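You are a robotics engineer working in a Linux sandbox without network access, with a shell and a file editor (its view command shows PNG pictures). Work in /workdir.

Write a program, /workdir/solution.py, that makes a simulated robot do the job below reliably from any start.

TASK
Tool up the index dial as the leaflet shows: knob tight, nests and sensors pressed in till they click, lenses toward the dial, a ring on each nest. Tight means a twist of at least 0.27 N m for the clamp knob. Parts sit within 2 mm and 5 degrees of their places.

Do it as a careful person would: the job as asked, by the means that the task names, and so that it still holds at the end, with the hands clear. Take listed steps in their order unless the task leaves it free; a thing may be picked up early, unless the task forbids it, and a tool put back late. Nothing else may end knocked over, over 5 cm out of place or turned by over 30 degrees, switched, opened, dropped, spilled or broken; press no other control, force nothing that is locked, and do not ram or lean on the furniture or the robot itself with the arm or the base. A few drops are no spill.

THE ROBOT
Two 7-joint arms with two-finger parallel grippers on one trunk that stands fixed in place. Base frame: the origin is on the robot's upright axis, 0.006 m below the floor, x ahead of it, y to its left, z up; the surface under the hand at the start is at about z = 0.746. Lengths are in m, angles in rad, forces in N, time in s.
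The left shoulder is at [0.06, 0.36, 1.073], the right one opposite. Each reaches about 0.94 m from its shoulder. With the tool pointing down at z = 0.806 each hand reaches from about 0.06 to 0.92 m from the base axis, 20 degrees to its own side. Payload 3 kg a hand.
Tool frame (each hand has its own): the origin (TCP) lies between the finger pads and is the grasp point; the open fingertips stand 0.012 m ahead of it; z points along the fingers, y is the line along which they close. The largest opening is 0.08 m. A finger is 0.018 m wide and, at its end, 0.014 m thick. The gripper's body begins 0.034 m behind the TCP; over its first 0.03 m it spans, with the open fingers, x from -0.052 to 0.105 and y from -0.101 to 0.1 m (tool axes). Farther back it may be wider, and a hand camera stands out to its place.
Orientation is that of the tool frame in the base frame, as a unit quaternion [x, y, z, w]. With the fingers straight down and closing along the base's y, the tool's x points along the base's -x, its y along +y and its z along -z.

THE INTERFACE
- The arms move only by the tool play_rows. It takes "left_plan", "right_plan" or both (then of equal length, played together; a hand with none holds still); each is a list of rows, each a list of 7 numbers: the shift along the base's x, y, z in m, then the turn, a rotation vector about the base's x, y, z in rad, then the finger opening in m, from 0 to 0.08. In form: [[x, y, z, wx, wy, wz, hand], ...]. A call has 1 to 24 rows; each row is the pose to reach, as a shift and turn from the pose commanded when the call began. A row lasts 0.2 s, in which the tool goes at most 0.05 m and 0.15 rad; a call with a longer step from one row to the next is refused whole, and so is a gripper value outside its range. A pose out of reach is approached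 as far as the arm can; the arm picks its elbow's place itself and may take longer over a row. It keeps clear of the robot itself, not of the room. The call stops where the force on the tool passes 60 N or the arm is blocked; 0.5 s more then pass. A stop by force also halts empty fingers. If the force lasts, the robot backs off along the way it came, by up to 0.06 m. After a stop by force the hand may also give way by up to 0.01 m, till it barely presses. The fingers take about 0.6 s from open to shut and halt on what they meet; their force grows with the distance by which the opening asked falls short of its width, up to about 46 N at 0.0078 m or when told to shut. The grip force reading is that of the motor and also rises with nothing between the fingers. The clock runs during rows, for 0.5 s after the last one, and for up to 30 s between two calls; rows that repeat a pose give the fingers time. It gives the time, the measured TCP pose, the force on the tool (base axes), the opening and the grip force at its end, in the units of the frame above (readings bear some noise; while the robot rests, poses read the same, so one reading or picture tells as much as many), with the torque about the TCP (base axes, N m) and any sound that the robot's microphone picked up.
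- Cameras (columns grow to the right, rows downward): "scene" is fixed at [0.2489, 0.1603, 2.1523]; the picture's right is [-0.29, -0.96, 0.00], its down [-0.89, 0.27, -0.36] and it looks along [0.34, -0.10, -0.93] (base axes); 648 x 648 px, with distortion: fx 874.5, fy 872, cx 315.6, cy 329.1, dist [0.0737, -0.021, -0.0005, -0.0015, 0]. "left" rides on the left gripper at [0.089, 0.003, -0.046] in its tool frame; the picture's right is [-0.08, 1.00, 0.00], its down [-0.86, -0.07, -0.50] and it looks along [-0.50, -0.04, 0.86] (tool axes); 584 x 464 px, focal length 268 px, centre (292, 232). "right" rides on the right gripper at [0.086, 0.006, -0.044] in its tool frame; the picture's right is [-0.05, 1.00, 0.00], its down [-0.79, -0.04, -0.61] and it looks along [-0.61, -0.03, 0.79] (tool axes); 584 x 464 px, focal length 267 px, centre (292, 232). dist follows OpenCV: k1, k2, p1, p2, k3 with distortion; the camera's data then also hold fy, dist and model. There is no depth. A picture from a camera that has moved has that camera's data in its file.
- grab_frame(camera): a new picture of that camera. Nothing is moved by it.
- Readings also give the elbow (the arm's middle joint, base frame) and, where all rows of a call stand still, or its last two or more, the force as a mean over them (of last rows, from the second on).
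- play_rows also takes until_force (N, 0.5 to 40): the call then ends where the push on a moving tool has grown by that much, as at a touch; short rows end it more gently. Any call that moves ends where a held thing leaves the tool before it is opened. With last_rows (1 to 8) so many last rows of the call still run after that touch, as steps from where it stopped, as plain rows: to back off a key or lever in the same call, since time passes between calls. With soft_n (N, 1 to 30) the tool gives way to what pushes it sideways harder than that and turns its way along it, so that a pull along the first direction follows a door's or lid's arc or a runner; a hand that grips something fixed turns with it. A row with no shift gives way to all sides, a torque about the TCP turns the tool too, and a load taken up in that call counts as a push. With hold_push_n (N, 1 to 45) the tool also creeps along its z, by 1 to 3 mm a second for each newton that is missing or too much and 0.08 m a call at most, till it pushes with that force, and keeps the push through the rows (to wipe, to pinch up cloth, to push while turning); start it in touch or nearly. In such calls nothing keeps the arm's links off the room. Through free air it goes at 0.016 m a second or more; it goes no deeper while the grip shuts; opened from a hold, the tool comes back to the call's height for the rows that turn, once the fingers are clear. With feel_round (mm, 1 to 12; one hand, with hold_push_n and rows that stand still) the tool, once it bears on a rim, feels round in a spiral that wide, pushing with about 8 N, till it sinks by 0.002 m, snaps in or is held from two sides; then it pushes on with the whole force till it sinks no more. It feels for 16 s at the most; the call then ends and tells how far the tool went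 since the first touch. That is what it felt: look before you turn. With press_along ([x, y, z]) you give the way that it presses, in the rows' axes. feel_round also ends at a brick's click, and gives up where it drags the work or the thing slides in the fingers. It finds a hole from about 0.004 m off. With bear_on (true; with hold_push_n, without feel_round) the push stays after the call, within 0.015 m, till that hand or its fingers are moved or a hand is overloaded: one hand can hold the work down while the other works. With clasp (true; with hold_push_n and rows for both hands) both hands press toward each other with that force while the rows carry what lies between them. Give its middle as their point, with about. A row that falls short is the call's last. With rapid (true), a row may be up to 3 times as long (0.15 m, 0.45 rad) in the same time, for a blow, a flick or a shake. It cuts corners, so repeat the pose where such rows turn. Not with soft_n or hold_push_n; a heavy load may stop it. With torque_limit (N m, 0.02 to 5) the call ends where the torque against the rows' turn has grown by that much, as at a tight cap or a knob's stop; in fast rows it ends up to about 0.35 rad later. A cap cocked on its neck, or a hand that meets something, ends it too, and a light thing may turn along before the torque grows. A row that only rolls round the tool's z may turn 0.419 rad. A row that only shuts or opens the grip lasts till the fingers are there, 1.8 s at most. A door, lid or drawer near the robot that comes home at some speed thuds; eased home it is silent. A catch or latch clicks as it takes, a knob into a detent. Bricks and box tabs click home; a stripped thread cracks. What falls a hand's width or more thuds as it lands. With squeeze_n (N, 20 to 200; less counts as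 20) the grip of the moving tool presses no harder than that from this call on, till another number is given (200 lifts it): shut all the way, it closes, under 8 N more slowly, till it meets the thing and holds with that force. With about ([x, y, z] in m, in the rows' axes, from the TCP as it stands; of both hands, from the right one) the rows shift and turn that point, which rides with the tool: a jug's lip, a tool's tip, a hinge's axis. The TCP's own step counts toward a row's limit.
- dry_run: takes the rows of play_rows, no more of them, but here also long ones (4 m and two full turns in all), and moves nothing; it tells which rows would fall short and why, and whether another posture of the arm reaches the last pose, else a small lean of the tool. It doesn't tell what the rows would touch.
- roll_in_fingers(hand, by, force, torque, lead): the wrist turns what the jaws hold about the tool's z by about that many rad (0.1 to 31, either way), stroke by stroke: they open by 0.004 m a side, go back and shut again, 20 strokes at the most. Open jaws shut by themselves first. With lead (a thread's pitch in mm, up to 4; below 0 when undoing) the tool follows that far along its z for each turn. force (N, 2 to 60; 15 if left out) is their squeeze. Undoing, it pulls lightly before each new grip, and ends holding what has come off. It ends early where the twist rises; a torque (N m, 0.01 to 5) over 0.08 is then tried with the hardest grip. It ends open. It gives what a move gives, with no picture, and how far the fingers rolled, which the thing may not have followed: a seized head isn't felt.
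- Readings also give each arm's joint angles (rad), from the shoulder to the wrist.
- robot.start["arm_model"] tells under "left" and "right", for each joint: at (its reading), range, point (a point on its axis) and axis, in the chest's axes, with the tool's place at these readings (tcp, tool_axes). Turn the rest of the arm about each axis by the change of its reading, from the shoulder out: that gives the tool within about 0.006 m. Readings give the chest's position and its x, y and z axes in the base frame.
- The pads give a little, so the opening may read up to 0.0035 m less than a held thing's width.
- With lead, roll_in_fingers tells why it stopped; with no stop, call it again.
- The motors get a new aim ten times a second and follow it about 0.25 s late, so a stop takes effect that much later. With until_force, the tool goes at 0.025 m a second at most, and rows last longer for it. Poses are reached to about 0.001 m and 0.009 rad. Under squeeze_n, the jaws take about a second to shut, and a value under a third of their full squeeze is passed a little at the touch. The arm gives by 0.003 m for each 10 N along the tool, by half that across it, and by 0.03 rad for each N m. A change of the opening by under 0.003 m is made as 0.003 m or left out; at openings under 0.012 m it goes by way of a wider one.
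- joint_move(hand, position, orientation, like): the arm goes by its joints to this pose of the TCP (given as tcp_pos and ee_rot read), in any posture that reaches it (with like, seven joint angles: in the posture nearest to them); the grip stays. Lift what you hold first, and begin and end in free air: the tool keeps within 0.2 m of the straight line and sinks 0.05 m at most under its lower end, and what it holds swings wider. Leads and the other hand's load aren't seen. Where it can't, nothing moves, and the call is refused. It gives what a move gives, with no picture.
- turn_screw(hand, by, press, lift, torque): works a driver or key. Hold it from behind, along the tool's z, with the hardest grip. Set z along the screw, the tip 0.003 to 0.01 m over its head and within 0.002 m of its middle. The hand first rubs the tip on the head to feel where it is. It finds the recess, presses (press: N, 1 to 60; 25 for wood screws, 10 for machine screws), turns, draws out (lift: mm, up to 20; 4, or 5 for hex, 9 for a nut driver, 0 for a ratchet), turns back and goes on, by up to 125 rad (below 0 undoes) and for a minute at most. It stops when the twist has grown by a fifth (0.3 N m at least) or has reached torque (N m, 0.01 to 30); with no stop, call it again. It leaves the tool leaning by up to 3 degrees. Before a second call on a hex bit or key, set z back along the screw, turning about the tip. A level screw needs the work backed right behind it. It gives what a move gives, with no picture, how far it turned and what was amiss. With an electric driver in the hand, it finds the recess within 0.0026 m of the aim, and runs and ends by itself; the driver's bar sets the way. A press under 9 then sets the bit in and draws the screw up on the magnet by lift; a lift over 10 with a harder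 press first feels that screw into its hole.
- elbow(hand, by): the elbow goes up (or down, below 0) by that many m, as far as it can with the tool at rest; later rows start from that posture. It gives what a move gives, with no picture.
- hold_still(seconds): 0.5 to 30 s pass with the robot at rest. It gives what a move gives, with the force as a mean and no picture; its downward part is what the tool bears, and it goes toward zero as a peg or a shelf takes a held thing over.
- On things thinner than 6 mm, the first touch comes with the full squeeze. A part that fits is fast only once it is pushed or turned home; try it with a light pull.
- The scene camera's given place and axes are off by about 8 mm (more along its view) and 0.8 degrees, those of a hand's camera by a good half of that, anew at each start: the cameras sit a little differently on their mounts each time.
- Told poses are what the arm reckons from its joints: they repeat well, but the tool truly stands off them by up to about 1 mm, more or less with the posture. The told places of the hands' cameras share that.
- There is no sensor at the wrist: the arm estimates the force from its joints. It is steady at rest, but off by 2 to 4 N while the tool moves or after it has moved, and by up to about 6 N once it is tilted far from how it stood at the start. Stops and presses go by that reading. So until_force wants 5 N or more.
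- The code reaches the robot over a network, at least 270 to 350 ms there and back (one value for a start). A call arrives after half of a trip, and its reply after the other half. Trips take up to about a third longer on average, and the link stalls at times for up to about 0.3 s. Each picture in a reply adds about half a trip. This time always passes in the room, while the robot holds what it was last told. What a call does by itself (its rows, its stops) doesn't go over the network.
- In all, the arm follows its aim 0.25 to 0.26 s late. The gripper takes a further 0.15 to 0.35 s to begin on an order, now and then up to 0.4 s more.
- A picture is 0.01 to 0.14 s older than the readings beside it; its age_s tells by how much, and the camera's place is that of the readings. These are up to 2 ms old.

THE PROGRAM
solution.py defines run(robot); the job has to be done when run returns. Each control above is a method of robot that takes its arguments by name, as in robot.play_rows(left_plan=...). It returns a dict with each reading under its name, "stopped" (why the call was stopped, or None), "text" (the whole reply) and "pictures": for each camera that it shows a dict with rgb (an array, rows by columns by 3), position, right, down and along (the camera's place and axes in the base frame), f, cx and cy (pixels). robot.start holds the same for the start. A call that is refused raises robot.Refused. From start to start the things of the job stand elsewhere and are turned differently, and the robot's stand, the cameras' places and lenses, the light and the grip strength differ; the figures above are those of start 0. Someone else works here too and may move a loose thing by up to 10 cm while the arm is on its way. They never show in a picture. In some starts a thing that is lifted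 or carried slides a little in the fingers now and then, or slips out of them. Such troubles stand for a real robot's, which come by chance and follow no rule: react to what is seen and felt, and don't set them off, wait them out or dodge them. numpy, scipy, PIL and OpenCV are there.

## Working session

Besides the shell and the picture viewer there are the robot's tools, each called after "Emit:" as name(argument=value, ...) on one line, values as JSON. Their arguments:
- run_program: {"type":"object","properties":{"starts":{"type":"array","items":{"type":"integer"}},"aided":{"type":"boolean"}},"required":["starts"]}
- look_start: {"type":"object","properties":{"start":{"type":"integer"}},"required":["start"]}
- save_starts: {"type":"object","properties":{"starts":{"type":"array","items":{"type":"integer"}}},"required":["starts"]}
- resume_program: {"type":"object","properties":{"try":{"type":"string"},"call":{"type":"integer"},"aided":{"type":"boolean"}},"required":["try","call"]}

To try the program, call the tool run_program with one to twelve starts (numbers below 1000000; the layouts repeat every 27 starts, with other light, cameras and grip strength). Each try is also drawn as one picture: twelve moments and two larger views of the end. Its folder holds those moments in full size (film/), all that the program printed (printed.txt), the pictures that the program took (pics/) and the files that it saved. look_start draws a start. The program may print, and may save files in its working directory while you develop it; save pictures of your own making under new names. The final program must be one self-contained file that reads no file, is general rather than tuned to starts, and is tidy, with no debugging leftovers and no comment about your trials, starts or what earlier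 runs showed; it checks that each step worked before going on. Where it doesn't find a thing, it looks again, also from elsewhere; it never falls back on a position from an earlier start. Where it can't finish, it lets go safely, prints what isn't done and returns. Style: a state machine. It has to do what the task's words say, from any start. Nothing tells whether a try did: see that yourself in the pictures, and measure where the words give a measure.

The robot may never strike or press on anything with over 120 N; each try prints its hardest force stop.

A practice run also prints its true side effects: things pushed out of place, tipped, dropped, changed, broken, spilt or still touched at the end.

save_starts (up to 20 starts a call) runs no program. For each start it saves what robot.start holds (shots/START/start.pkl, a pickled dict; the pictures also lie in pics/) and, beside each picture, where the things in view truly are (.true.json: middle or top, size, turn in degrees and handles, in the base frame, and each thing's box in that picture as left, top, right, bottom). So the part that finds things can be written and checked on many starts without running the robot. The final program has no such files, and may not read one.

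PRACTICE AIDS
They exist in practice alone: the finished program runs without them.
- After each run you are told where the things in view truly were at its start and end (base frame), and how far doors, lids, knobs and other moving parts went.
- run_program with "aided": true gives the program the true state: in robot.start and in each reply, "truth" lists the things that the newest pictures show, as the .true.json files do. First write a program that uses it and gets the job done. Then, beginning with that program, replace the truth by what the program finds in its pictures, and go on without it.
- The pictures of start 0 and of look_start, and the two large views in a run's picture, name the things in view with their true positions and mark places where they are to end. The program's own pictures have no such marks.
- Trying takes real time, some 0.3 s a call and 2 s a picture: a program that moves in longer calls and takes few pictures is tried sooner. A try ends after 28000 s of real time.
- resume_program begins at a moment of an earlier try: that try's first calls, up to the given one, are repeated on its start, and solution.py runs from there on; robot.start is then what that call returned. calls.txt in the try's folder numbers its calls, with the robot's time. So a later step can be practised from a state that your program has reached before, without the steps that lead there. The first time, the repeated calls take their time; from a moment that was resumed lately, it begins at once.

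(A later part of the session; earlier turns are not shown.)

```bash
cd /workdir; cat src/p6*
```

```text
# ---------------------------------------------------------------------------
# An arm with its hand and camera
# ---------------------------------------------------------------------------

UPPER_ARM, FOREARM, FOREARM_KINK = 0.3266, 0.3928, 0.211
WRIST_OFFSET, HAND_LENGTH = 0.088, 0.207
WRIST, PALM_MIDDLE = np.array([[0, 0, -HAND_LENGTH, 1], [0, 0, -0.07, 1]])
TWIST_MIDDLE, TWIST_SPAN = -0.785, 2.76
GIVE_ALONG, GIVE_ACROSS = 0.31 * MM, 0.21 * MM  # of the tool, for each N
JOINT_GIVE = 0.00043  # rad for each N m
PAD_GIVE = 1.3 * MM
TOUCH = 8
TIGHT, PITCH = 0.5, 1.25  # of the knob, in N m and mm


class OutOfReach(Trouble):
    """An arm's joints, or the other arm, kept it from a pose."""


class Arm:
    def __init__(self, robot, name):
        self.robot, self.name = robot, name
        self.side = 1 if name == 'left' else -1
        self.model = {key: np.array(value) for key, value in robot.start['arm_model'][name].items()}
        self.shoulder = self.model['point'][0] + robot.start['chest position']
        self.load, self.load_pose = None, None
        self.clicked, self.way_out, self.failed = False, None, []
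        self.read(robot.start)
        self.aim, self.opening = self.pose, OPEN
        self.camera = Camera(self.pose, robot.start['pictures'][name])
        self.parking = shifted(FINGERS_DOWN, self.shoulder + [0.16, 0.26 * self.side, 0.03])

    def read(self, reply):
        self.pose = pose_of(reply[f'{self.name}_tcp_pos'],
                            Rotation.from_quat(reply[f'{self.name}_ee_rot']).as_rotvec())
        self.gap = reply[f'{self.name}_finger_gap']
        self.force = np.array(reply[f'{self.name}_wrist_force'])
        self.joints = np.array(reply[f'{self.name}_joint angles'])
        self.clicked |= 'snap' in reply['text'] or 'click' in reply['text']
        if self.load:
            self.load.pose = self.pose @ self.load_pose

    def things(self, with_load=False):
        """The hand as obstacles."""
        hand = [Thing(Kind('hand', shape), self.pose) for shape in (BODY, fingers_shape(self.gap))]
        return hand + [self.load] if with_load and self.load else hand

    def posture(self, poses):
        """For tool poses, with the elbow up: the wrist's distance and its roll, bend and twist."""
        across, closing, along, places = poses[:, :3].transpose(2, 0, 1)
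        flange = places - along * HAND_LENGTH - self.shoulder
        forearm = unit(flange * [1, 1, 0])
        for _ in range(3):
            offset = unit(forearm - along * dot(forearm, along)[:, None])
            wrist = flange - offset * WRIST_OFFSET
            stretch, line = norm(wrist, axis=1), unit(wrist)
            dip = FOREARM_KINK + np.arccos(np.clip(
                (stretch ** 2 + FOREARM ** 2 - UPPER_ARM ** 2) / (2 * stretch * FOREARM), -1, 1))
            sideways = unit(np.cross(Z, line))
            forearm = line * np.cos(dip)[:, None] + np.cross(sideways, line) * np.sin(dip)[:, None]
        roll = np.arctan2(dot(along, sideways), dot(along, np.cross(sideways, forearm)))
        twist = -self.side * np.arctan2(dot(offset, closing), -dot(offset, across))
        bend = np.arccos(np.clip(dot(forearm, along), -1, 1))
        return stretch, roll, bend, TWIST_MIDDLE + wrap(twist - TWIST_MIDDLE)

    def reserves(self, poses):
        """What is left to each of the arm's limits at tool poses; 1 is a fair margin."""
        poses = np.reshape(poses, (-1, 4, 4))
        stretch, roll, bend, twist = self.posture(poses)
        to_other = np.min([norm((poses @ point)[:, :2] - self.shoulder[:2] * [1, -1], axis=1)
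                           for point in (WRIST, PALM_MIDDLE)], axis=0)
        return np.array([(UPPER_ARM + FOREARM - stretch) / 0.008, (stretch - 0.22) / 0.02,
                         (1.9 - abs(roll)) / 0.15, (bend - 0.2) / 0.08, (2.8 - bend) / 0.15,
                         (TWIST_SPAN - abs(twist - TWIST_MIDDLE)) / 0.2, (to_other - 0.3) / 0.02])

    def distrust(self, poses):
        """The cost of tool poses for being like those that have failed."""
        return sum(1.5 * ramp(norm(poses[..., :3, :3] - pose[:3, :3], axis=(-2, -1))
                              + 12 * norm(poses[..., :2, 3] - pose[:2, 3], axis=-1), 1.2, 0.3)
                   for pose in self.failed)

    def strain(self, poses, spare=0.45):
        """How awkward tool poses are for the arm; infinite where too little is to spare."""
        reserves = self.reserves(poses)
        costs = (0.6 / np.maximum(reserves, 0.5)).sum(0) + self.distrust(np.array(poses))
        return np.where(reserves.min(0) > spare, costs, np.inf)

    def give(self, force):
        """The shift and the turn by which the tool gives way to a force."""
        frame, lines, along = np.eye(4), [], self.pose[:3, 2]
        angles = self.joints - self.model['at']
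        for point, axis, angle in zip(self.model['point'], self.model['axis'], angles):
            lines.append((carry(frame, point), frame[:3, :3] @ axis))
            frame = frame @ pose_of(point, axis * angle) @ pose_of(-point)
        points, axes = np.transpose(lines, (1, 0, 2))
        levers = np.cross(axes, carry(frame, self.model['tcp']) - points)
        bends = JOINT_GIVE * levers @ force
        own = GIVE_ACROSS * force + (GIVE_ALONG - GIVE_ACROSS) * (along @ force) * along
        return own + bends @ levers, bends @ axes

    def path(self, *corners, pace=0.04):
        """Poses from the aim on by way of the corners, turning the way the wrist can."""
        poses = np.array([self.aim, *corners])
        states = []
        for pose, twist in zip(poses, self.posture(poses)[3]):
            lean = swing(-Z, pose[:3, 2])
            yaw = bearing(-(pose_of(turn=-lean) @ pose)[:3, 0])
            rough_yaw = bearing(pose[:3, 3] - self.shoulder) + self.side * twist
            states.append(np.r_[pose[:3, 3], lean, rough_yaw + wrap(yaw - rough_yaw)])
        steps = []
        for first, last in zip(states, states[1:]):
            change = last - first
            count = max(norm(change[:3]) / pace, (norm(change[3:6]) + abs(change[6])) / 0.14)
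            if count > 1e-3:
                steps += steps[-1:] + list(np.linspace(first, last, int(count) + 2)[1:])
        return [pose_of(step[:3], step[3:6]) @ turn_by(Z, step[6]) @ FINGERS_DOWN for step in steps]

    def play(self, poses, may_touch=False, **options):
        """Goes through the poses. Tells whether a touch ended the move."""
        for first in range(0, len(poses), 20):
            batch = poses[first:first + 20]
            rows = np.array([[*(pose - self.aim)[:3, 3], *turn_between(self.aim, pose), self.opening]
                             for pose in batch])
            reply = self.robot.play_rows(**{f'{self.name}_plan': rows.tolist()}, **options)
            self.read(reply)
            start, self.aim, stop = self.aim, batch[-1], reply['stopped'] or ''
            if 'as was asked' in stop:
                way = unit((self.aim - start)[:3, 3])
                self.aim = shifted(self.aim, way * (way @ (self.pose - self.aim)[:3, 3]))
            elif stop or 'out of reach' in reply['text']:
                self.aim = self.pose
            self.check_load()
            if may_touch and ('as was asked' in stop or 'passed its limit' in stop):
                return True
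            if stop:
                raise Trouble(f'the {self.name} arm was {stop}')
            if norm((self.aim - batch[-1]) * [1, 1, 1, 8]) > 0.04:
                raise OutOfReach(f'a pose is out of the reach of the {self.name} arm')
        return False

    def holds_load(self):
        return self.gap > 5 * MM

    def check_load(self):
        if self.load and not self.holds_load():
            raise Trouble(f'the {self.load.kind.name} left the {self.name} hand')

    def tool_for(self, pose, lift=0):
        """The tool pose that puts the load so many mm above a pose."""
        return shifted(pose, Z * lift * MM) @ inv(self.load_pose)

    def go(self, *corners):
        """Moves through free air. Where the arm can't go on, it goes back a little."""
        poses = [self.aim, *self.path(*corners, pace=0.025 if self.load else 0.04)]
        try:
            self.play(poses[1:])
        except OutOfReach:
            reached = norm(np.array(poses) - self.pose, axis=(1, 2)).argmin()
            self.play(self.path(*poses[reached::-1][:4]))
            raise
        self.follow_drift()

    def follow_drift(self):
        """Keeps the aim in step with the readings while nothing bears on the tool."""
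        drift = (self.pose - self.aim)[:3, 3]
        share = 1 if norm(drift) > 2 * MM else 0.2
        self.aim = moved(self.aim, drift * share, turn_between(self.aim, self.pose) * share)

    def raise_elbow(self):
        """Brings the elbow back up where it has swung out to a side."""
        if abs(self.joints[2]) > 0.35:
            self.read(self.robot.elbow(hand=self.name, by=0.2))
            self.follow_drift()
            self.check_load()

    def feel_to(self, goal, force=TOUCH, pace=3 * MM):
        """Moves slowly in a straight line. Tells whether it touched something on the way."""
        return self.play(self.path(goal, pace=pace), may_touch=True, until_force=force)

    def feel_round(self):
        """Feels in a spiral for the hole or peg on whose rim the load bears."""
        self.read(self.robot.play_rows(**{f'{self.name}_plan': [[0] * 6 + [self.opening]] * 10},
                                       hold_push_n=12, feel_round=3.5, press_along=[0, 0, -1]))
        self.aim = self.pose
        self.check_load()

    def push_down(self, force, rest, done):
        """Pushes straight down, ever harder, till a force or a condition is met; then eases off."""
        slack = self.aim
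        for _ in range(30):
            load = self.force - rest
            sideways = np.clip(load - np.clip(load, -1.5, 1.5), -5, 5) * [1, 1, 0] * GIVE_ALONG
            slack = shifted(slack, sideways + Z * (self.pose - slack)[2, 3])
            if load[2] > force - 2.5 or done():
                break
            push = -Z * min(force + 1, max(load[2], 0) + 9)
            self.play(self.path(moved(slack, *self.give(push)), pace=2.5 * MM), may_touch=True)
        self.play(self.path(slack), may_touch=True)

    def screw_on(self):
        """Turns the load on for a while, and lets go. Tells whether it has come tight."""
        reply = self.robot.roll_in_fingers(hand=self.name, by=31, force=20, torque=TIGHT, lead=PITCH)
        self.load = None
        self.read(reply)
        self.aim, self.opening = self.pose, min(self.gap, OPEN)
        return 'rose to the torque' in (reply['stopped'] or '')

    def set_opening(self, opening):
        if abs(opening - self.opening) > 1e-4:
            self.opening = opening
            self.play([self.aim])

    def grip(self, part, width):
        self.set_opening(0)
        if not 0.7 * width - 2 * MM < self.gap + PAD_GIVE < width + 6 * MM:
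            raise Trouble(f'the {self.name} hand did not get hold of the {part.kind.name}')
        self.load, self.load_pose = part, inv(self.pose) @ part.pose

    def let_go(self, opening):
        self.load = None
        self.set_opening(min(opening, OPEN))

    def leave(self):
        """Goes back out of a close place."""
        way_out, self.way_out = self.way_out, None
        if way_out is not None:
            self.go(put_at(self.aim, way_out))

    def rest(self):
        self.read(self.robot.hold_still(seconds=1))

    def look(self):
        picture = self.robot.grab_frame(camera=self.name)['pictures'][self.name]
        return View(self.camera, picture, self.gap)
```

```bash
cd /workdir; cat src/p7*
```

```text
# ---------------------------------------------------------------------------
# Planning: how to hold a part, and by what way to bring it to its place
# ---------------------------------------------------------------------------

CLUMP = 0.025
HOVER = 0.055
MOST_PICK_LEAN = 62
SKEWS = np.array([6 * MM, 2 * MM, 5 * MM, 18 * DEG, 14 * DEG, 22 * DEG])
NO_WAY = np.inf, None


def cheapest(bounds, work_out, best=NO_WAY, patience=500):
    """The cheapest (cost, result) that work_out gives for an index; bounds are the least costs."""
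    for index in np.argsort(bounds)[:patience]:
        if bounds[index] > best[0] - 0.15 or np.isinf(bounds[index]):
            break
        extra, result = work_out(index)
        if bounds[index] + extra < best[0]:
            best = bounds[index] + extra, result
    return best


@dataclass(eq=False)
class Grip:
    """A pose of the tool in a part's frame, and the part's width between the pads."""
    kind: Kind
    pose: np.ndarray
    width: float
    cost: float = 0

    def fouls(self):
        """Whether the part would meet the hand elsewhere than at the pads."""
        points = carry(inv(self.pose), self.kind.shape.points)
        return (fingers_shape(self.width).distance(points).min() < -1.2 * MM
                or (abs(points[points[:, 2] < -0.032, 0]) < 0.024).any())


@functools.lru_cache(None)
def grips_of(kind):
    return [Grip(kind, pose_of(Z * hold.height * MM) @ side @ turn_by(Y, lean * DEG) @ FINGERS_DOWN
                 @ pose_of(-Z * depth * MM), hold.width * MM, hold.cost + cost)
            for hold in kind.holds for side in hold.sides for lean in range(-165, 181, 15)
            for depth, cost in ((3, 0), (6, 0.1), (9, 0.5))]


@dataclass
class Access:
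    """How the hand gets to a pose and away from it: with what opening, and by which side."""
    pose: np.ndarray
    opening: float
    side: np.ndarray

    def back(self, distance=HOVER):
        return shifted(self.pose, self.side * distance)


@dataclass
class Way:
    """An arm picks a part, unless it holds it already, and brings it to a pose for the next step."""
    arm: Arm
    grip: Grip
    pick: Access
    step: str
    goal: np.ndarray
    end: Access
    next_grip: Grip = None
    take: Access = None

    def is_tight(self):
        return self.pick.opening < self.grip.width + 15 * MM


class Room:
    """Things and the table as obstacles."""

    def __init__(self, things, height=-np.inf):
        self.things, self.height, self.known = things, height, {}
        self.points = np.concatenate([thing.points for thing in things])
        cells = np.floor(self.points / CLUMP)
        _, firsts, self.clumps = np.unique(cells @ [1, 1e3, 1e6], True, True)
        self.middles = (cells[firsts] + 0.5) * CLUMP

    def clearance(self, shape, pose, enough):
        """How far a shape stays from the things, up to what is enough."""
        back = inv(pose)
        middles = carry(back, self.middles)
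        near = norm(middles - shape.middle, axis=1) < shape.radius + enough + CLUMP
        near[near] = shape.distance(middles[near]) < enough + 0.87 * CLUMP
        return shape.distance(carry(back, self.points[near[self.clumps]])).min(initial=enough)

    def headroom(self, shape, pose):
        return (shape.corners @ pose[2, :3]).min() + pose[2, 3] - self.height

    def crowding(self, shape, pose, least, enough):
        """The cost of a shape's being near things; infinite where it may touch them."""
        key = shape, least, (pose.round(4) + 0.0).tobytes()
            gap = self.clearance(shape, pose, enough) if self.headroom(shape, pose) > least else -1
            self.known[key] = 2 * (1 - gap / enough) ** 2 if gap > least else np.inf

    def sweep(self, shape, pose, side, least, enough, first=0):
        """The worst crowding as a shape moves out from a pose; the margins are in mm."""
        worst = 0
        for distance in np.linspace(first, HOVER, 5):
            out = shifted(pose, side * distance)
            worst = max(worst, self.crowding(shape, out, least * MM, enough * MM))
            if np.isinf(worst):
                break
        return worst

    def access(self, pose, width, sides, part=None, rooms=(20, 11, 5)):
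        """The best way for the hand to reach round a part of a width and to get out, with its cost."""
        def work_out(index):
            room, side = options[index]
            opening = min(width + room * MM, OPEN)
            sweeps = [(fingers_shape(opening), pose, side, 0.8, 5), (BODY, pose, side, 2, 14),
                      (fingers_shape(width), pose, side, 0.3, 0.4)]
            if part:
                sweeps.append((part.shape, part.pose, side, -1, 1, 0.025))
            total = 0
            for sweep in sweeps:
                if total < np.inf:
                    total += self.sweep(*sweep)
            return total, Access(pose, opening, side)

        options = list(itertools.product(rooms, sides))
        costs = np.add.outer(0.3 * np.arange(len(rooms)) ** 2, 0.7 * np.arange(len(sides)))
        return cheapest(costs.ravel(), work_out)

    def route(self, arm, goal):
        """The corners of the lowest clear way from where an arm is to a goal."""
        shapes = [(thing.shape, inv(arm.pose) @ thing.pose) for thing in arm.things(with_load=True)]
        ends = arm.aim, goal

        def gap(pose, enough):
            return min(min(self.clearance(shape, pose @ place, enough),
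                           self.headroom(shape, pose @ place)) for shape, place in shapes)

        def is_clear(pose):
            away = min(norm((pose - end)[:2, 3]) + 0.1 * norm(turn_between(pose, end)) for end in ends)
            needed = min(0.018, at_ends + 0.2 * away)
            return gap(pose, needed) >= needed

        at_ends = min(gap(end, 3 * MM) for end in ends) - MM
        for pull, lift in itertools.product((0, 0.2, 0.4), np.arange(0, 0.34, 0.02)):
            tops = [shifted(end, Z * max(0, self.height + 0.05 + lift - end[2, 3])) for end in ends]
            pulled = [shifted(top, (arm.parking - top)[:3, 3] * pull) for top in tops]
            corners = tops[0], *pulled, tops[1], goal
            poses = arm.path(*corners, pace=0.015)
            if np.isfinite(arm.strain(poses, 0.2)).all() and all(map(is_clear, poses)):
                return corners
        raise Trouble(f'there is no clear way for the {arm.name} arm')

    def viewpoint(self, arm, other, spot, distance, views):
        """The cost and tool pose for a look at a spot, from another side than these views."""
        def work_out(index):
            hidden = 1 - in_sight(eyes[index, :3, 3], cloud, self.things).mean()
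            return 4 * hidden + sum(self.crowding(thing.shape, tools[index], 0.012, 0.025)
                                    for thing in arm.things()), tools[index]

        cloud = spot + np.r_[np.eye(3), -np.eye(3)[:2]] * 0.012
        yaws, pitches, ranges = np.array(list(itertools.product(
            np.arange(0, 360, 20) * DEG, np.array([25, 40, 55]) * DEG, (1, 1.25, 1.6)))).T
        eyes = np.array([eye_pose(spot, yaw, pitch) @ pose_of(-Z * distance * factor)
                         for yaw, pitch, factor in zip(yaws, pitches, ranges)])
        tools = eyes @ inv(arm.camera.mount)
        alike = sum(ramp(eyes[:, :3, 2] @ unit(spot - view.eye), 0.3, 1) ** 2 for view in views)
        costs = arm.strain(tools, 2) + 2 * ranges + 3 * alike + 0.3 * pitches
        costs[arm.side * ((tools - other.pose) @ WRIST)[:, 1] < 0.2] = np.inf
        return cheapest(costs, work_out)

    def pressing(self, arm, point):
        """The cost and tool pose for pressing down on a point with the shut fingers."""
        leans = np.repeat([0, -15, 15, -30, 30], 24) * DEG
        tools = np.array([shifted(spin @ turn_by(Y, lean) @ FINGERS_DOWN, point)
                          @ pose_of([0.007 * np.sign(lean), 0, -FINGERTIPS])
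                          for spin, lean in zip(itertools.cycle(spins(15)), leans)])
        return cheapest(effort(arm, tools, 45, 4),
                        lambda index: self.access(tools[index], 0, [Z], rooms=(0,)))


@functools.lru_cache(None)
def hand_as_room(width):
    """A hand that holds a part of a width and then lets go of it, in the tool's frame."""
    shapes = BODY, fingers_shape(width), fingers_shape(width + 11 * MM)
    return Room([Thing(Kind('hand', shape), np.eye(4)) for shape in shapes])


def effort(arm, tools, most_lean, weight=1.0):
    """The cost of tool poses by the arm's strain and their lean from straight down."""
    lean = np.arccos(np.clip(-tools[..., 2, 2], -1, 1)) / DEG
    costs = np.where(lean < most_lean, weight * (lean / 45) ** 2, np.inf)
    costs[lean < most_lean] += arm.strain(tools[lean < most_lean])
    return costs


def poses_of(grips):
    return np.reshape([grip.pose for grip in grips], (-1, 4, 4))


class Planner:
    """Finds ways for one part."""

    def __init__(self, arms, bench, part, home, more_things=()):
        self.arms, self.bench, self.part, self.kind = arms, bench, part, part.kind
        self.homes = home @ self.kind.fits
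        self.room = Room(bench.others(part) + list(more_things), bench.height)
        self.grips = list(grips_of(self.kind))
        self.starts = {arm: self.first_grips(arm) for arm in arms}

    def first_grips(self, arm):
        """The grips within an arm's reach as the part is now, and their least costs."""
        if any(other.load is self.part for other in self.arms):
            grips = [Grip(self.kind, inv(arm.load_pose), arm.gap + PAD_GIVE)] if arm.load else []
            return grips, np.zeros(len(grips))
        grips = self.grips
        tools = self.part.pose @ poses_of(grips)
        costs = effort(arm, tools, MOST_PICK_LEAN, 0.8) + [grip.cost for grip in grips]
        return list(itertools.compress(grips, costs < np.inf)), costs[costs < np.inf]

    def try_skewed_grips(self):
        """For a part in a tight spot: adds grips a little askew that keep as clear as can be."""
        def judge(arm, grip, skew):
            pose = grip.pose @ pose_of(skew[:3] * SKEWS[:3], skew[3:] * SKEWS[3:])
            tool = self.part.pose @ pose
            square, (x, y, z) = carry(inv(grip.pose), points)[:, 1], carry(inv(pose), points).T
            bite = min(PAD_END - z[(abs(x) < 8 * MM) & (abs(square - face) < MM)].min(initial=1)
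                       for face in (grip.width / 2, -grip.width / 2))
            width = 2 * abs(y[(abs(x) < 9 * MM) & (abs(z) < FINGERTIPS)]).max(initial=0)
            fingers = fingers_shape(width + 5 * MM)
            margins = np.array([
                self.room.clearance(fingers, tool, 0.01) / 2, self.room.headroom(fingers, tool) / 1.2,
                self.room.clearance(BODY, tool, 0.02) / 4, self.room.headroom(BODY, tool) / 4,
                (bite - 2 * MM) / 2.5, (1.4 * grip.width - width) / 3,
                arm.reserves(tool).min() * 1.5 * MM]) / MM
            cost = np.log(np.exp(-2 * np.maximum(margins, -20)).sum()) + 0.15 * skew @ skew
            return cost + arm.distrust(tool), skew, Grip(self.kind, pose, width, 2 + max(cost, -3) / 2)

        points, chance = self.kind.shape.points, np.random.default_rng(0)
        for arm in self.arms:
            grips = self.starts[arm][0]
            grips = sorted(grips[::1 + 6 * (len(grips) > 700)],
                           key=lambda grip: judge(arm, grip, np.zeros(6))[0])
            for grip in grips[:8] + grips[8:40:4]:
                best = judge(arm, grip, np.zeros(6))
                for stride in np.geomspace(0.6, 0.08, 150):
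                    skew = np.clip(best[1] + stride * chance.normal(size=6), -1, 1)
                    best = min(best, judge(arm, grip, skew), key=lambda trial: trial[0])
                self.grips += [best[2]] if best[0] < 0.5 else []
            self.starts[arm] = self.first_grips(arm)

    def pick(self, arm, grip):
        if arm.load:
            return 0, None
        if grip.fouls:
            return NO_WAY
        tool = self.part.pose @ grip.pose
        sides = [Z]
        if tool[2, 2] > -0.995:
            sides += [-tool[:3, 2], unit(-tool[:3, 2] * [1, 1, 0.2])]
        return self.room.access(tool, grip.width, sides, self.part)

    def pick_cost(self, limit=np.inf):
        """How hard it is to get hold of the part at all, up to a limit."""
        best = limit, None
        for arm, (grips, costs) in self.starts.items():
            best = cheapest(costs, lambda index: self.pick(arm, grips[index]), best, None)
        return best[0]

    def endings(self, arm, grips, goals, most_lean):
        """For each grip, the least cost of setting the part down at one of the goals.

        Also gives the function that works out a grip's extra cost, its goal and its access.
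        """
        tools = goals @ poses_of(grips)[:, None]
        costs = effort(arm, tools, most_lean, 1.6)

        @functools.lru_cache(None)
        def work_out(index):
            def reach(goal):
                cost, end = self.room.access(tools[index, goal], grips[index].width, [Z],
                                             rooms=(11, 6))
                return cost, (goals[goal], end)
            return cheapest(costs[index] - costs[index].min(), reach)

        return costs.min(1, initial=np.inf), work_out

    def carry_to(self, arm, goals, most_lean, step, toll, best):
        """The cheaper of the best way so far and an arm's bringing the part to one of the goals."""
        def work_out(index):
            first, pick = self.pick(arm, grips[index])
            last, ending = end(index) if first < np.inf else NO_WAY
            return first + last, ending and Way(arm, grips[index], pick, step, *ending)

        grips, costs = self.starts[arm]
        least, end = self.endings(arm, grips, goals, most_lean)
        return cheapest(costs + least + toll, work_out, best, None)

    def hand_over(self, giver, taker, best):
        """The cheaper of the best way so far and one arm's passing the part to the other."""
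        gives, give_costs = self.starts[giver]
        takes = grips_of(self.kind)
        least, end = self.endings(taker, takes, self.homes, self.kind.most_lean)
        usable = np.flatnonzero(least < np.inf)
        first, second = poses_of(gives)[:, None], poses_of(takes)[usable]
        angles = np.arccos(np.clip(dot(first[..., :3, 2], second[:, :3, 2]), -1, 1)) / DEG
        apart = norm((first @ [0, 0, 0.004, 1]) - (second @ [0, 0, 0.004, 1]), axis=-1)
        crossed = abs(dot(first[..., :3, 1], second[:, :3, 1])) < 0.5
        pairs = np.argwhere((angles > 100) & (angles < 155) & (crossed | (apart > 0.018)))
        bounds = (give_costs[:, None] + (least + [grip.cost for grip in takes])[usable])[tuple(pairs.T)]
        pick_at = functools.lru_cache(None)(lambda index: self.pick(giver, gives[index]))

        def work_out(index):
            give, take = gives[pairs[index, 0]], takes[usable[pairs[index, 1]]]
            steps = (lambda: NO_WAY if take.fouls else pick_at(pairs[index, 0]),
                     lambda: end(usable[pairs[index, 1]]),
                     lambda: self.hands_meet(give, take),
                     lambda: self.meeting_place(giver, give, taker, take))
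            total, results = 0, []
            for step in steps:
                cost, result = step()
                total, results = total + cost, results + [result]
                if np.isinf(total):
                    return NO_WAY
            pick, _, opening, goal = results
            leave, come = goal @ give.pose, goal @ take.pose
            return total, Way(giver, give, pick, 'hand_over', goal,
                              Access(leave, give.width + 11 * MM, -leave[:3, 2]),
                              take, Access(come, opening, -come[:3, 2]))

        return cheapest(bounds + 2.5, work_out, best, 20000)

    @staticmethod
    def hands_meet(give, take):
        """The cost of both hands' holding the part, and the opening with which the taker comes."""
        room, pose = hand_as_room(give.width), inv(give.pose) @ take.pose
        coming, access = room.access(pose, take.width, [-pose[:3, 2]], rooms=(16, 10))
        leaving, _ = room.access(pose, take.width, [Z], rooms=(0,)) if access else NO_WAY
        return coming + leaving, access and access.opening

    def meetings(self):
        """Poses over the table at which the hands may meet, and their costs."""
        cells = CELLS[::20, ::25][self.bench.inland[::20, ::25] > 0.06]
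        inland = self.bench.inland[::20, ::25][self.bench.inland[::20, ::25] > 0.06]
        turns = [pose_of(turn=np.array(turn) * DEG)
                 for turn in itertools.product((-20, 0, 20), (-25, 0, 25), (-50, -25, 0, 25, 50))]
        places = [(cell + Z * (self.bench.height + height), 4 * height - 0.4 + ramp(depth, 0.16, 0))
                  for cell, depth in zip(cells, inland) if abs(cell[1]) < 0.35 and cell[0] < 0.75
                  for height in (0.1, 0.14, 0.19, 0.25)]
        return (np.array([shifted(turn, place) for place, _ in places for turn in turns]),
                np.repeat([cost for _, cost in places], len(turns)))

    def meeting_place(self, giver, give, taker, take):
        """The part's pose while both hands hold it; the cost counts only where it is high."""
        def work_out(index):
            return sum(self.room.sweep(thing.shape, tool, -tool[:3, 2], 12, 25)
                       for arm, tool in ((giver, goals[index] @ give.pose),
                                         (taker, goals[index] @ take.pose))
                       for thing in arm.things()), goals[index]

        up = -unit(give.pose[:3, 2] + take.pose[:3, 2])
        left = unit(take.pose[:3, 2] - give.pose[:3, 2]) * giver.side
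        frame = pose_of(self.kind.shape.middle)
        frame[:3, :3] = np.c_[np.cross(left, up), left, up]
        meetings, costs = self.meetings
        goals = meetings @ inv(frame)
        costs = costs + effort(giver, goals @ give.pose, 95, 0.2) + effort(taker, goals @ take.pose, 95, 0.2)
        cost, goal = cheapest(costs, work_out)
        return max(0, cost - 3), goal

    def resting_places(self, arm, ghosts):
        """Poses on free spots of the table at which an arm may leave the part."""
        lies = self.kind.rests
        follower = min(self.arms, key=lambda arm: norm(self.homes[0, :3, 3] - arm.shoulder))
        if tilt_of(lies[0]) > 0.1:
            follower, = (other for other in self.arms if other is not follower)
        things = self.bench.things + ghosts
        tall = [thing for thing in things if thing.points[:, 2].max() > self.bench.height + 0.05
                and thing is not self.part]
        free, roomy = (cv2.distanceTransform(np.uint8(1 - footprints(some)), cv2.DIST_L2, 3) * CELL
                       - self.kind.shape.radius for some in (things, tall))
        inland = self.bench.inland - self.kind.shape.radius
        costs = np.where((free > 0.012) & (roomy > 0.04) & (inland > 0.02), 0, np.inf)
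        costs += 2 * ramp(free, 0.035, 0) + 2 * ramp(roomy, 0.1, 0) + ramp(inland, 0.08, 0)
        spots, costs = CELLS[::5, ::5].reshape(-1, 3) + Z * self.bench.height, costs[::5, ::5].ravel()
        for user in (arm, follower):
            costs += 3 * ramp(norm((spots - user.shoulder)[:, :2], axis=1), 0.72, 0.92)
        costs += norm(spots - self.part.middle, axis=1) + norm(spots - self.homes[0, :3, 3], axis=1)
        chosen = []
        while len(chosen) < 2 and costs.min() < np.inf:
            chosen.append(spots[costs.argmin()])
            costs[norm(spots - chosen[-1], axis=1) < 0.05] = np.inf
        return np.reshape([shifted(lie, spot - carry(lie, self.kind.shape.middle) * [1, 1, 0]
                                   - Z * carry(lie, self.kind.shape.corners)[:, 2].min())
                           for spot in chosen for lie in lies], (-1, 4, 4))

    def way_aside(self, ghosts, toll=0, best=NO_WAY):
        """The best way to set the part down where it is easy to get at, with its cost."""
        for arm in self.arms:
            if best[0] > toll and self.starts[arm][0]:
                goals = self.resting_places(arm, ghosts)
                best = self.carry_to(arm, goals, MOST_PICK_LEAN, 'put_down', toll, best)
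        return best

    def way_home(self, ghosts, best=NO_WAY):
        """The best way to the part's seat, with its cost: straight, by both hands or by the table."""
        for arm in self.arms:
            best = self.carry_to(arm, self.homes, self.kind.most_lean, 'insert', 0, best)
        stands = tilt_of(self.kind.rests[0]) < 0.1
        for giver, taker in (self.arms, self.arms[::-1]):
            if best[0] > 4 and (tilt_of(self.part.pose) > 1 or not stands):
                best = self.hand_over(giver, taker, best)
        return self.way_aside(ghosts, 3.5 if stands else 7, best)
```

```bash
cd /workdir; cat dev/hooks.py; cat dev/lib.py; cat dev/lg.sh; cat dev/ed.py; cat dev/t17.py; cat dev/t13.py; ls runs | tail -30
```

```text
# ======== practice hooks (not part of the solution) ========
import pickle, time, traceback, sys
np.set_printoptions(precision=1, suppress=True, linewidth=200)
cv2.setNumThreads(1)
_LOG = open('log.txt', 'w'); _S = dict(t=0, n=0, truth=[], job=None, pics=0); _SNAP = []; _VIEWS = []
def L(*a): print(f"[{_S['n']} {_S['t']:.0f}s]", *a, file=_LOG, flush=True)
class _Robot:
    def __init__(s, r): s.r = r; s.start = r.start; s.Refused = r.Refused
    def __getattr__(s, name):
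        def call(**k):
            _S['n'] += 1
            o = getattr(s.r, name)(**k); _S['t'] = o.get('t', _S['t'])
            if name == 'elbow': L('   elbow', k['hand'], _S.get('q' + k['hand']), np.array(o[k['hand'] + '_joint angles']))
            for n in ('left', 'right'):
                if n + '_joint angles' in o: _S['q' + n] = np.array(o[n + '_joint angles'])
                if n + '_plan' in k and sys._getframe(2).f_code.co_name == 'push_down': _S.setdefault('push', []).append('%.1f(%.0f,%.0f,%.0f)' % ((o[n + '_tcp_pos'][2] * 1000) % 100, *o[n + '_wrist_force']))
            if name == 'elbow': pass
            elif name == 'grab_frame': _S['truth'] = o.get('truth') or []
            else:
                extra = [l for l in o['text'].split('\n') if not l.startswith(('t:', 'left_', 'right_', 'chest', 'left joints', 'right joints', 'stops so far')) and 'as was asked' not in l and l.strip()]
                if extra: L('   >>', name, ' | '.join(extra)[:400])
            return o
        return call
def _err(t):
    names = {'dial plate': 'dial plate', 'dowel': 'pull dowel', 'washer': 'thick washer', 'ring': 'sample ring', 'sensor': 'ring sensor', 'knob': 'clamp knob', 'nest': 'ring nest'}
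    c = [a for a in _S['truth'] if a['name'] == names.get(t.kind.name) and norm(t.middle - a['centre']) < .02]
    return f"est-true {(t.middle - c[0]['centre']) * 1000} tilt {tilt_of(t.pose) / DEG:.1f}/{c[0]['tilt']}" if c else ''
def _wrap(owner, name, after):
    f = getattr(owner, name) if not isinstance(owner, dict) else owner[name]
    @functools.wraps(f)
    def g(*a, **k):
        r = f(*a, **k); after(r, *a, **k); return r
    if isinstance(owner, dict): owner[name] = g
    else: setattr(owner, name, g)
def _lean(p): return round(180 - tilt_of(p) / DEG)
def _state(name):
    f = getattr(Job, name)
    @functools.wraps(f)
    def g(s):
        L('==', name, s.part.kind.name if s.part else '', f'cpu {time.process_time():.0f}')
        if s.bench: _SNAP.append((_S['n'], name, [(t.kind.name, t.pose) for t in s.bench.things], s.bench.things.index(s.part) if s.part in s.bench.things else None, [s.bench.things.index(q.part) if q.part else None for q in s.seats], [(a.pose, a.gap, a.load_pose if a.load else None) for a in s.arms], [list(a.failed) for a in s.arms]))
        try: r = f(s)
        except Exception as e: L('!! TROUBLE', repr(e)); raise
        w = s.way
        if name == 'choose' and w and s.seat and r.__name__ not in ('resume', 'finish'):
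            L(f"   {s.part.kind.name} at {s.part.middle * 1000} tilt {tilt_of(s.part.pose) / DEG:.0f}: {w.arm.name} {w.step} w{w.grip.width * 1000:.0f} c{w.grip.cost:.1f} tcp {w.grip.pose[:3, 3] * 1000} lean {_lean(w.pick.pose) if w.pick else '-'},{_lean(w.end.pose)} open {w.pick.opening * 1000 if w.pick else 0:.0f} to {w.goal[:3, 3] * 1000}")
        if name in ('survey', 'search'): L('   stock', len(s.bench.things), 'z', round(s.bench.height, 4))
        return r
    setattr(Job, name, g)
for _n in 'survey search choose study resume pick put_down hand_over look_at_load insert tighten press check inspect recover finish drag'.split():
    if hasattr(Job, _n): _state(_n)
def _arm(tag):
    def after(r, a, *x, **k):
        j = _S['job']; h = ''
        if j.seat and j.indexer.part and j.part and norm((j.seat.pose - a.pose)[:2, 3]) < .04:
            h = f"rel {((a.load.pose if a.load else a.pose) - j.seat.pose)[:3, 3] * 1000}"
        L(f"   {tag} {r if r is not None else ''} {h} lag {(a.pose - a.aim)[:3, 3] * 1000} F {a.force} gap {a.gap * 1000:.1f}", *_S.pop('push', []))
    return after
for _n in 'feel_to feel_round push_down grip screw_on'.split(): _wrap(Arm, _n, _arm(_n))
def _look(v, a):
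    v.n = len(_VIEWS); _VIEWS.append((_S['n'], a.name, cv2.imencode('.jpg', v.rgb, [1, 97])[1], v.told, v.focal, v.centre, a.gap, _S['truth']))
_wrap(Arm, 'look', _look)
_fit = fit_pose
def fit_pose(thing, views, *a, **k):
    p = thing.pose; r = _fit(thing, views, *a, **k); fr = sys._getframe(1)
    if fr.f_code.co_name.startswith('<'): fr = fr.f_back
    who = fr.f_code.co_name
    if who in ('confirm_part', 'base_shift', 'is_seated', 'check') or (who == 'refit_load' and thing is _S['job'].part):
        L(f"   {who} {thing.kind.name} v{[getattr(v, 'n', -1) for v in views]} share {r:.2f} col {colour_match(thing, views, a[0])[0][0]:.2f} moved {(thing.middle - thing.at(p).middle) * 1000} {turn_between(p, thing.pose) / DEG} {_err(thing)}")
    return r
_wrap(Job, 'refit_load', lambda r, s, arm, views: L(f"   load best {r:.2f} off plan {np.array(offset(arm.load, arm.pose @ inv((s.way.grip if arm is s.way.arm else s.way.next_grip).pose)))} {_err(arm.load)}"))
def run(robot):
    job = _S['job'] = Job(_Robot(robot))
    try: job.run()
    except Exception: L('!! CRASH', traceback.format_exc()); print(traceback.format_exc()[-600:])
    L('end', f'cpu {time.process_time():.0f}')
    b = job.bench
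    pickle.dump(dict(start={k: v for k, v in robot.start.items() if k not in ('left', 'right', 'scene')}, snaps=_SNAP, views=_VIEWS, cams=[vars(a.camera) for a in job.arms], bench=b and (b.height, b.bare, b.inland)), open('dump.pkl', 'wb'))
"""exec'd library for offline work:  from lib import *"""
import os
os.environ.setdefault('OMP_NUM_THREADS','1');os.environ.setdefault('OPENBLAS_NUM_THREADS','1')
import glob,pickle,sys,time
from PIL import Image
for _f in sorted(glob.glob('/workdir/src/p*.py')): exec(compile(open(_f).read(),_f,'exec'))
np.set_printoptions(precision=2,suppress=True,linewidth=200)
def tool_of(o,n): return pose_of(o[n+'_tcp_pos'],Rotation.from_quat(o[n+'_ee_rot']).as_rotvec())
def load(s,recal=False):
    D=pickle.load(open(f'/workdir/data/s{s}.pkl','rb'));st=D['start']
    C={n:Camera(tool_of(st,n),st['pictures'][n]) for n in('left','right')}
    V=[]
    for n,tag,o,p,t in D['log']:
        v=View(C[n],p,o[n+'_finger_gap']);v.tag=tag;v.arm=n;V.append(v)
    f=f'/workdir/data/c{s}.pkl'
    if recal or not os.path.exists(f):
        P=calibrate(list(C.values()),[v for v in V if v.tag!='hover']);pickle.dump(([c.error for c in C.values()],P),open(f,'wb'))
    E,P=pickle.load(open(f,'rb'))
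    for c,e in zip(C.values(),E): c.error=e
    for v in V: v.pose=v.told@v.camera.error
    T={}
    for t in st['truth']+[t for l in D['log'] for t in l[4]]: T.setdefault((t['name'],tuple(np.round(t['centre'],2))),t)
    return V,C,P,list(T.values())
def tile(v,things,centre,r=.03,size=320,others=(),gamma=.7,fingers=False):
    u=v.project(centre);r=r*v.focal/v.depth(centre);k=size/2/r
    M=np.array([[-1/k,0,u[0]+r],[0,-1/k,u[1]+r]]);im=cv2.warpAffine(v.rgb,M,(size,size),flags=cv2.INTER_CUBIC|cv2.WARP_INVERSE_MAP)
    im=(255*(im/255.)**gamma).astype(np.uint8)
    def dots(P,c):
        for p in (u+r-v.project(P))*k: cv2.circle(im,(int(p[0]*16),int(p[1]*16)),14,c,-1,cv2.LINE_AA,4)
    for t in things: dots(v.edges_of(t,[o for o in list(things)+list(others) if o is not t])[0],(255,0,0))
    if fingers: dots(carry(v.tool,v.hand.edges_seen(carry(inv(v.tool),v.eye))[0]),(0,255,0))
    return im
def sheet(ims,cols,out='/workdir/pics/m.png'):
    ims=list(ims);ims+=[ims[0]*0]*(-len(ims)%cols)
    Image.fromarray(np.vstack([np.hstack(ims[i:i+cols]) for i in range(0,len(ims),cols)])).save(out)
def load5():
    log=sum([pickle.load(open(f'/workdir/runs/00{i}_start5/log.pkl','rb')) for i in(5,7,6)],[])
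    C={};V=[]
    for n,o,p in log:
        if n not in C: C[n]=Camera(tool_of(o,n),p)
        v=View(C[n],p,o[n+'_finger_gap']);v.arm=n;v.o=o;V.append(v)
    f='/workdir/data/c5.pkl'
    if not os.path.exists(f):
        calibrate(list(C.values()),[v for v in V[:50] if v.o[v.arm+'_finger_gap']>.079]);pickle.dump([c.error for c in C.values()],open(f,'wb'))
    for c,e in zip(C.values(),pickle.load(open(f,'rb'))): c.error=e
    for v in V: v.pose=v.told@v.camera.error
    return V,C
def six(p): return np.r_[p[:3,3],turn_between(np.eye(4),p)]*1000
KK={'dial plate':PLATE,'pull dowel':DOWEL,'thick washer':WASHER,'sample ring':RING,'ring sensor':SENSOR,'clamp knob':KNOB,'ring nest':NEST}
def from_truth(t):
    k=KK[t['name']];R=turn_by(Z,t['yaw']*DEG)
    if k is SENSOR: R=turn_by(Z,(t['yaw']-90)*DEG)@turn_by(Y,np.pi/2)
    if k is PLATE: R=R@turn_by(Z,np.pi/2)
    return Thing(k,pose_of(t['centre'])@R@pose_of(-k.shape.middle))
def tune(make,x,cases,steps=(.8,.4,.2),fixed=()):
    x=np.array(x,float)
    def score(x):
        sh=Shape(*make(*x));r=[]
        for th,vs,free in cases:
            t=Thing(th.kind,th.pose);t.shape=sh;r.append(fit_pose(t,vs,[],free,(2,1.2)))
        return np.mean(r)
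    best=first=score(x)
    for st in steps:
        for i in range(len(x)):
            for d in(st,-st):
                moved=False
                while True:
                    y=x.copy();y[i]+=d
                    q=score(y)
                    if q<=best+2e-4: break
                    x,best,moved=y,q,True
                if moved: break
    return x,first,best
def topview(V,z,things=(),scale=.66,label=''):
    import warnings;warnings.simplefilter('ignore');A=[]
    for v in V:
        a,m=from_above(v,v.smooth,z+.008);a[~m]=np.nan;A.append(a)
    im=(255*(np.nan_to_num(np.nanmedian(A,0))/255)**.8).astype(np.uint8);im=cv2.resize(im,None,fx=scale,fy=scale,interpolation=cv2.INTER_AREA if scale<1 else cv2.INTER_CUBIC)
    col={'nest':(255,0,255),'dowel':(0,255,0),'knob':(0,255,255),'washer':(255,255,255)}
    for t in things:
        c=np.int32(((t.points-CELLS[0,0])[:,1::-1]/CELL+.5)*scale*16-8).copy();cv2.polylines(im,[cv2.convexHull(c)],True,col.get(t.kind.name,(255,0,0)),1,cv2.LINE_AA,4)
    im=np.ascontiguousarray(im[::-1,::-1]);cv2.putText(im,label,(3,15),0,.5,(255,255,0),1);return im
KN={k.name:k for k in list(globals().values()) if isinstance(k,Kind)}
def bench(s):
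    V,C,P,T=load(s);B=Bench(C.values(),[v for v in V if v.tag=='survey']);B.things=[Thing(KN[n],p) for n,p in pickle.load(open('/workdir/data/large.pkl','rb'))[s]];B.height=B.things[0].pose[2,3]
    return V,B,T
import types
class Run:
    def __init__(s,tag):
        s.dir=sorted(glob.glob(f'/workdir/runs/*{tag}'))[-1];s.D=D=pickle.load(open(s.dir+'/dump.pkl','rb'))
        s.robot=types.SimpleNamespace(start=D['start'],Refused=KeyError);s.job=J=Job(s.robot);s.C={}
        for a,c in zip(J.arms,D['cams']): vars(a.camera).update(c);s.C[a.name]=a.camera
        J.bench=B=Bench.__new__(Bench);B.height,B.bare,B.inland=D['bench']
    def view(s,i):
        n,name,jpg,told,f,c,gap,truth=s.D['views'][i]
        v=View(s.C[name],dict(rgb=cv2.imdecode(jpg,1),position=told[:3,3],right=told[:3,0],down=told[:3,1],along=told[:3,2],f=f,cx=c[0]+.5,cy=c[1]+.5),gap);v.call=n;v.arm=name;v.truth=truth;return v
    def views(s,a,b): return [s.view(i) for i,v in enumerate(s.D['views']) if a<=v[0]<=b]
    def at(s,call):
        n,name,things,part,seats,arms,failed=[q for q in s.D['snaps'] if q[0]<=call][-1];J=s.job;T=J.bench.things=[Thing(KN[k],p) for k,p in things]
        J.part=None if part is None else T[part];J.indexer.part=T[0];
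        for q,i in zip(J.seats,seats): q.part=None if i is None else T[i]
        for a,(p,g,l) in zip(J.arms,arms): a.pose=a.aim=p;a.gap=g;a.load_pose=l;a.load=None if l is None else J.part
        return J
#!/bin/sh
# lg.sh tag from to [width]
d=$(ls -d /workdir/runs/*$1 | tail -1)
sed 's/ | stops so far.*//' $d/log.txt | awk -F'[][ ]' "\$2>=$2 && \$2<=$3" | sed -E 's/^\[([0-9]+) [0-9]+s\] */\1 /; s/ +/ /g; s/\[ /[/g; s/ \]/]/g; s/ cpu [0-9]+//' | cut -c1-${4:-260}
def sub(path, *pairs):
    s = open('/workdir/' + path).read()
    for a, b in zip(pairs[::2], pairs[1::2]):
        assert s.count(a) == 1, (path, s.count(a), a)
        s = s.replace(a, b)
    open('/workdir/' + path, 'w').write(s)
def between(path, a, b, new):
    s = open('/workdir/' + path).read()
    assert s.count(a) == 1, (path, s.count(a), a)
    i = s.index(a); j = s.index(b, i + 1)
    open('/workdir/' + path, 'w').write(s[:i] + new + s[j:])
from lib import *
from multiprocessing import Pool
import types
cv2.setNumThreads(1)
A=pickle.load(open('../data/all.pkl','rb'))
def world(s):
    V,B,T=bench(s);B.things=[Thing(KN[n],p) for n,p in A[s]]
    rb=types.SimpleNamespace(start=pickle.load(open(f'/workdir/data/s{s}.pkl','rb'))['start'])
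    return B,[Arm(rb,'left'),Arm(rb,'right')]
def lean(p): return round(180-tilt_of(p)/DEG)
def txt(c,w,t0):
    if w is None: return 'NONE!'
    return f"{w.arm.name[0]}{w.step[0]}{c:.1f}({lean(w.pick.pose)},{lean(w.end.pose)},w{w.grip.width*1000:.0f}+{(w.pick.opening-w.grip.width)*1000:.0f})"+(f'[{time.time()-t0:.0f}s]' if time.time()-t0>3 else '')
def f(s):
    B,arms=world(s);I=B.things[0].pose;r=f'{s}'
    L=[(PLATE,(0,0,64))]+[(DOWEL,(*p,54)) for p in DOWEL_HOLES]+[(WASHER,(0,0,90)),(KNOB,(0,0,99.5))]+[(SENSOR,(*p,57.5)) for p in POSTS]+[(NEST,(*p,64)) for p in NEST_HOLES]+[(RING,(*p,88.5)) for p in NEST_HOLES]
    G=[Thing(k,I@pose_of(np.array(p)*MM)) for k,p in L];done=[]
    for t in B.things[6:]:
        if norm((t.middle-carry(I,X*.04))[:2])<.22:
            home=[g.pose for g in G if g.kind is t.kind][0];t0=time.time()
            a,b=Planner(arms,B,t,home).pick_cost(),Planner(arms,B,t,home,more_things=G).pick_cost()
            if b>a+.8 or a==np.inf:
                c,w=Planner(arms,B,t,home).way_aside(G);r+=f' CLEAR {t.kind.name} {a:.1f}>{b:.1f} '+txt(c,w,t0)
                if w: t.pose=w.goal
    for g in G:
        t0=time.time();best=NO_WAY;bt=None
        for t in B.others(*done):
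            if t.kind is g.kind:
                c=Planner(arms,B,t,g.pose).way_home(G,best)
                if c[0]<best[0]: best,bt=c,t
                if best[0]<3: break
        if best[0]>2.5 or time.time()-t0>3: r+=f' {g.kind.name[:2]}:'+txt(*best,t0)
        if bt: bt.pose=g.pose;done.append(bt)
    print(r,flush=True)
if __name__=='__main__': Pool(2).map(f,eval(sys.argv[1]),1)
from lib import *
from multiprocessing import Pool
cv2.setNumThreads(1)
def f(s):
    V,B,T=bench(s);V=[v for v in V if v.tag!='hover'];t0=time.time();r=f'{s}';ims=[]
    for k,n in((RING,6),(SENSOR,2),(WASHER,1),(KNOB,1),(NEST,6),(DOWEL,2)):
        good=[];bad=[0]
        for p in itertools.islice(B.spots(k,V),18+4*n):
            q,t=B.locate(k,p,V,B.things)
            if q>BELIEVED: B.things.append(t);good.append(q)
            else: bad.append(q)
            if len(good)==n: break
        r+=f' | {k.name[0]} {min(good+[1]):.2f} #{len(bad)-1} ({max(bad):.2f})'+'!'*(len(good)<n)
    err=[(min([norm(t.middle-a['centre']) for t in B.things if t.kind is KK[a['name']]]+[1])*1000,a['name']) for a in T if a['name'] in KK]
    for a in T:
        if a['name']=='ring sensor':
            t=min([t for t in B.things if t.kind is SENSOR],key=lambda t:norm(t.middle-a['centre']));r+=f" [{wrap(bearing(t.pose[:3,2])-(a['yaw']-90)*DEG)/DEG:.0f} {t.pose[2,0]:.1f}]"
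    return r+' e %.1f %s'%max(err)+f' {time.time()-t0:.0f}s',topview(V,B.height,B.things,label=str(s)),[(t.kind.name,t.pose) for t in B.things]
S=eval(sys.argv[1]);R=Pool(2).map(f,S,1)
for r in R: print(r[0])
sheet([r[1] for r in R],5)
if len(S)==27: pickle.dump({s:r[2] for s,r in zip(S,R)},open('../data/all.pkl','wb'))
009_start65
009_start66
009_start67
009_start68
009_start69
009_start70
009_start71
010_start72
010_start73
010_start74
010_start75
010_start76
010_start77
010_start78
010_start79
010_start80
011_start58
011_start74
011_start79
011_start80
012_start74
012_start80
013_start74
014_start74
015_start54
015_start55
015_start57
015_start59
015_start74
015_start80
```

```bash
cd /workdir; grep -n "dial plate" runs/015_start55/log.txt | head -5 | cut -c1-150; dev/lg.sh 015_start55 40 100 240 | head -50; for s in 54 57 59 74 80; do grep "check dial plate v" runs/015_start$s/log.txt | cut -c1-220; done
```

```text
52:[109 292s]    dial plate at [757.9 204.7 752.2] tilt 0: left insert w44 c0.1 tcp [ 0.  0. 23.] lean 0,0 open 64 to [662.2 -18.5 803.3]
53:[109 292s] == pick dial plate cpu 68
54:[112 298s]    confirm_part dial plate v[30] share 0.70 col 0.96 moved [ 0.2  0.3 -0.6] [-0.1 -0.3  0.1] est-true [-0.9  1.  -0.4] tilt 0.3/0
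56:[115 305s]    confirm_part dial plate v[31] share 0.63 col 0.89 moved [-0.   0.1 -0.2] [-0.   0.1  0.1] est-true [-1.   1.1 -0.6] tilt 0.2/0
59:[118 311s] == insert dial plate cpu 68
42 elbow right [0.2 -1.4 -0.8 2.6 -0.8 1.7 -0.2] [-0.7 -0.8 -0.3 2.7 -0.2 1.3 -0.8]
44 stock 24 z 0.7393
44 == choose
44 nest at [876.3 -38.1 756.] tilt 0: right put_down w27 c1.6 tcp [-2.6 -2.1 36.7] lean 30,30 open 47 to [500. 180. 739.3]
44 == pick nest
47 confirm_part nest v[16] share 0.53 col 0.97 moved [0.1 -0.8 0.3] [0. -0. 0.] est-true [0.5 0.1 0.3] tilt 0.0/0
49 feel_to False lag [-0.3 -0.3 -0.4] F [1.5 2.1 0.3] gap 45.9
50 confirm_part nest v[17] share 0.09 col 0.11 moved [-0.3 -0.3 -0.3] [0. -0. 0.] 
50 !! TROUBLE Trouble('the nest is not where it was')
50 == recover nest
53 == search nest
59 elbow right [0.8 1.1 -0.5 1.1 0.3 0.8 0.7] [0.7 1.1 -0.4 1.1 0.2 0.7 0.8]
67 elbow right [0.1 -1.2 -0.8 2.6 -0.7 1.6 -0.3] [-1. -0.8 -0. 2.7 -0. 1.3 -1.]
70 stock 24 z 0.7393
70 == choose
70 nest at [557.2 6.3 755.5] tilt 0: left put_down w22 c0.5 tcp [0. 0. 35.] lean 0,0 open 42 to [680. 345. 739.3]
70 == pick nest
71 elbow right [-0. 1.1 0.5 1.1 -0.1 0.9 -0.8] [0.1 1. 0.3 1.1 0. 0.9 -0.8]
76 confirm_part nest v[22] share 0.50 col 0.98 moved [0.4 0.2 0.2] [0. -0. -0.] est-true [-0.4 1.6 -0.3] tilt 0.0/0
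78 feel_to False lag [0. 0.4 0.] F [1.3 -0.3 2.4] gap 42.0
79 confirm_part nest v[23] share 0.45 col 0.98 moved [0.1 -0.4 0.4] [0. 0. 0.] est-true [-0.2 1.2 0.1] tilt 0.0/0
80 grip lag [0.1 0.5 0.1] F [1.2 -0.3 2.] gap 25.2
81 feel_to False lag [-0.2 0.5 -0.4] F [1.3 0.5 -0.7] gap 25.2
82 == put_down nest
83 elbow left [0.1 0.6 0.5 2. -0.5 0.7 0.1] [0.6 0.5 0.1 2. -0.1 0.6 -0.2]
85 refit_load nest v[24] share 0.58 col 0.96 moved [0.4 0.6 0.1] [0. 0.1 -0.] est-true [-0.2 0.6 -0.4] tilt 0.3/0
85 load best 0.70 off plan [0.6 0.2] est-true [-0.2 0.6 -0.4] tilt 0.3/0
87 feel_to True lag [0.6 0.4 -0.] F [0. -1.4 0.5] gap 25.2
90 confirm_part nest v[25] share 0.55 col 0.97 moved [0.2 0.8 0.] [-0. 0. 0.] est-true [-0.8 0.8 0.5] tilt 0.0/0
90 == choose nest
90 sensor at [568.3 -40.8 751.5] tilt 90: left put_down w45 c0.5 tcp [0. 8.2 22.3] lean 8,8 open 65 to [631.1 259. 751.3]
90 == pick sensor
94 confirm_part sensor v[26] share 0.48 col 0.84 moved [0.6 -0.3 -0.1] [0. 0.1 -1.4] est-true [-0.1 1. 0.4] tilt 90.0/90
96 feel_to False lag [0.3 -0.2 -0.1] F [0.6 0.4 1.6] gap 65.4
98 grip lag [0.4 0.1 0.] F [1. -1.3 0.5] gap 43.5
99 feel_to False lag [0.1 0.5 -0.1] F [1.2 -2.2 -2.4] gap 43.5
100 == put_down sensor
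[104 266s]    check dial plate v[27, 28, 29] share 0.62 col 0.99 moved [ 0.3 -0.3  0.5] [-0.1 -0.  -0. ] est-true [-0.7  0.2 -1. ] tilt 0.2/0
[257 627s]    check dial plate v[67, 68, 69] share 0.66 col 0.98 moved [ 0.9 -0.4  0.7] [-0.2 -0.   1.2] est-true [-0.1 -0.5  1. ] tilt 0.0/0
[153 369s]    check dial plate v[35, 36, 37] share 0.66 col 0.98 moved [ 0.2 -1.   0.3] [-0.2  0.1  0.1] est-true [-0.2 -0.1 -0.3] tilt 0.3/0
[112 266s]    check dial plate v[27, 28, 29] share 0.58 col 0.97 moved [-0.   0.2 -0.5] [0.3 0.2 0.1] est-true [0.5 2.2 1.4] tilt 0.4/0
[79 201s]    check dial plate v[19, 20, 21] share 0.63 col 0.97 moved [ 0.8 -0.5  1.1] [-0.2 -0.3 -0.1] est-true [-0.5 -0.1 -0.7] tilt 0.0/0
```

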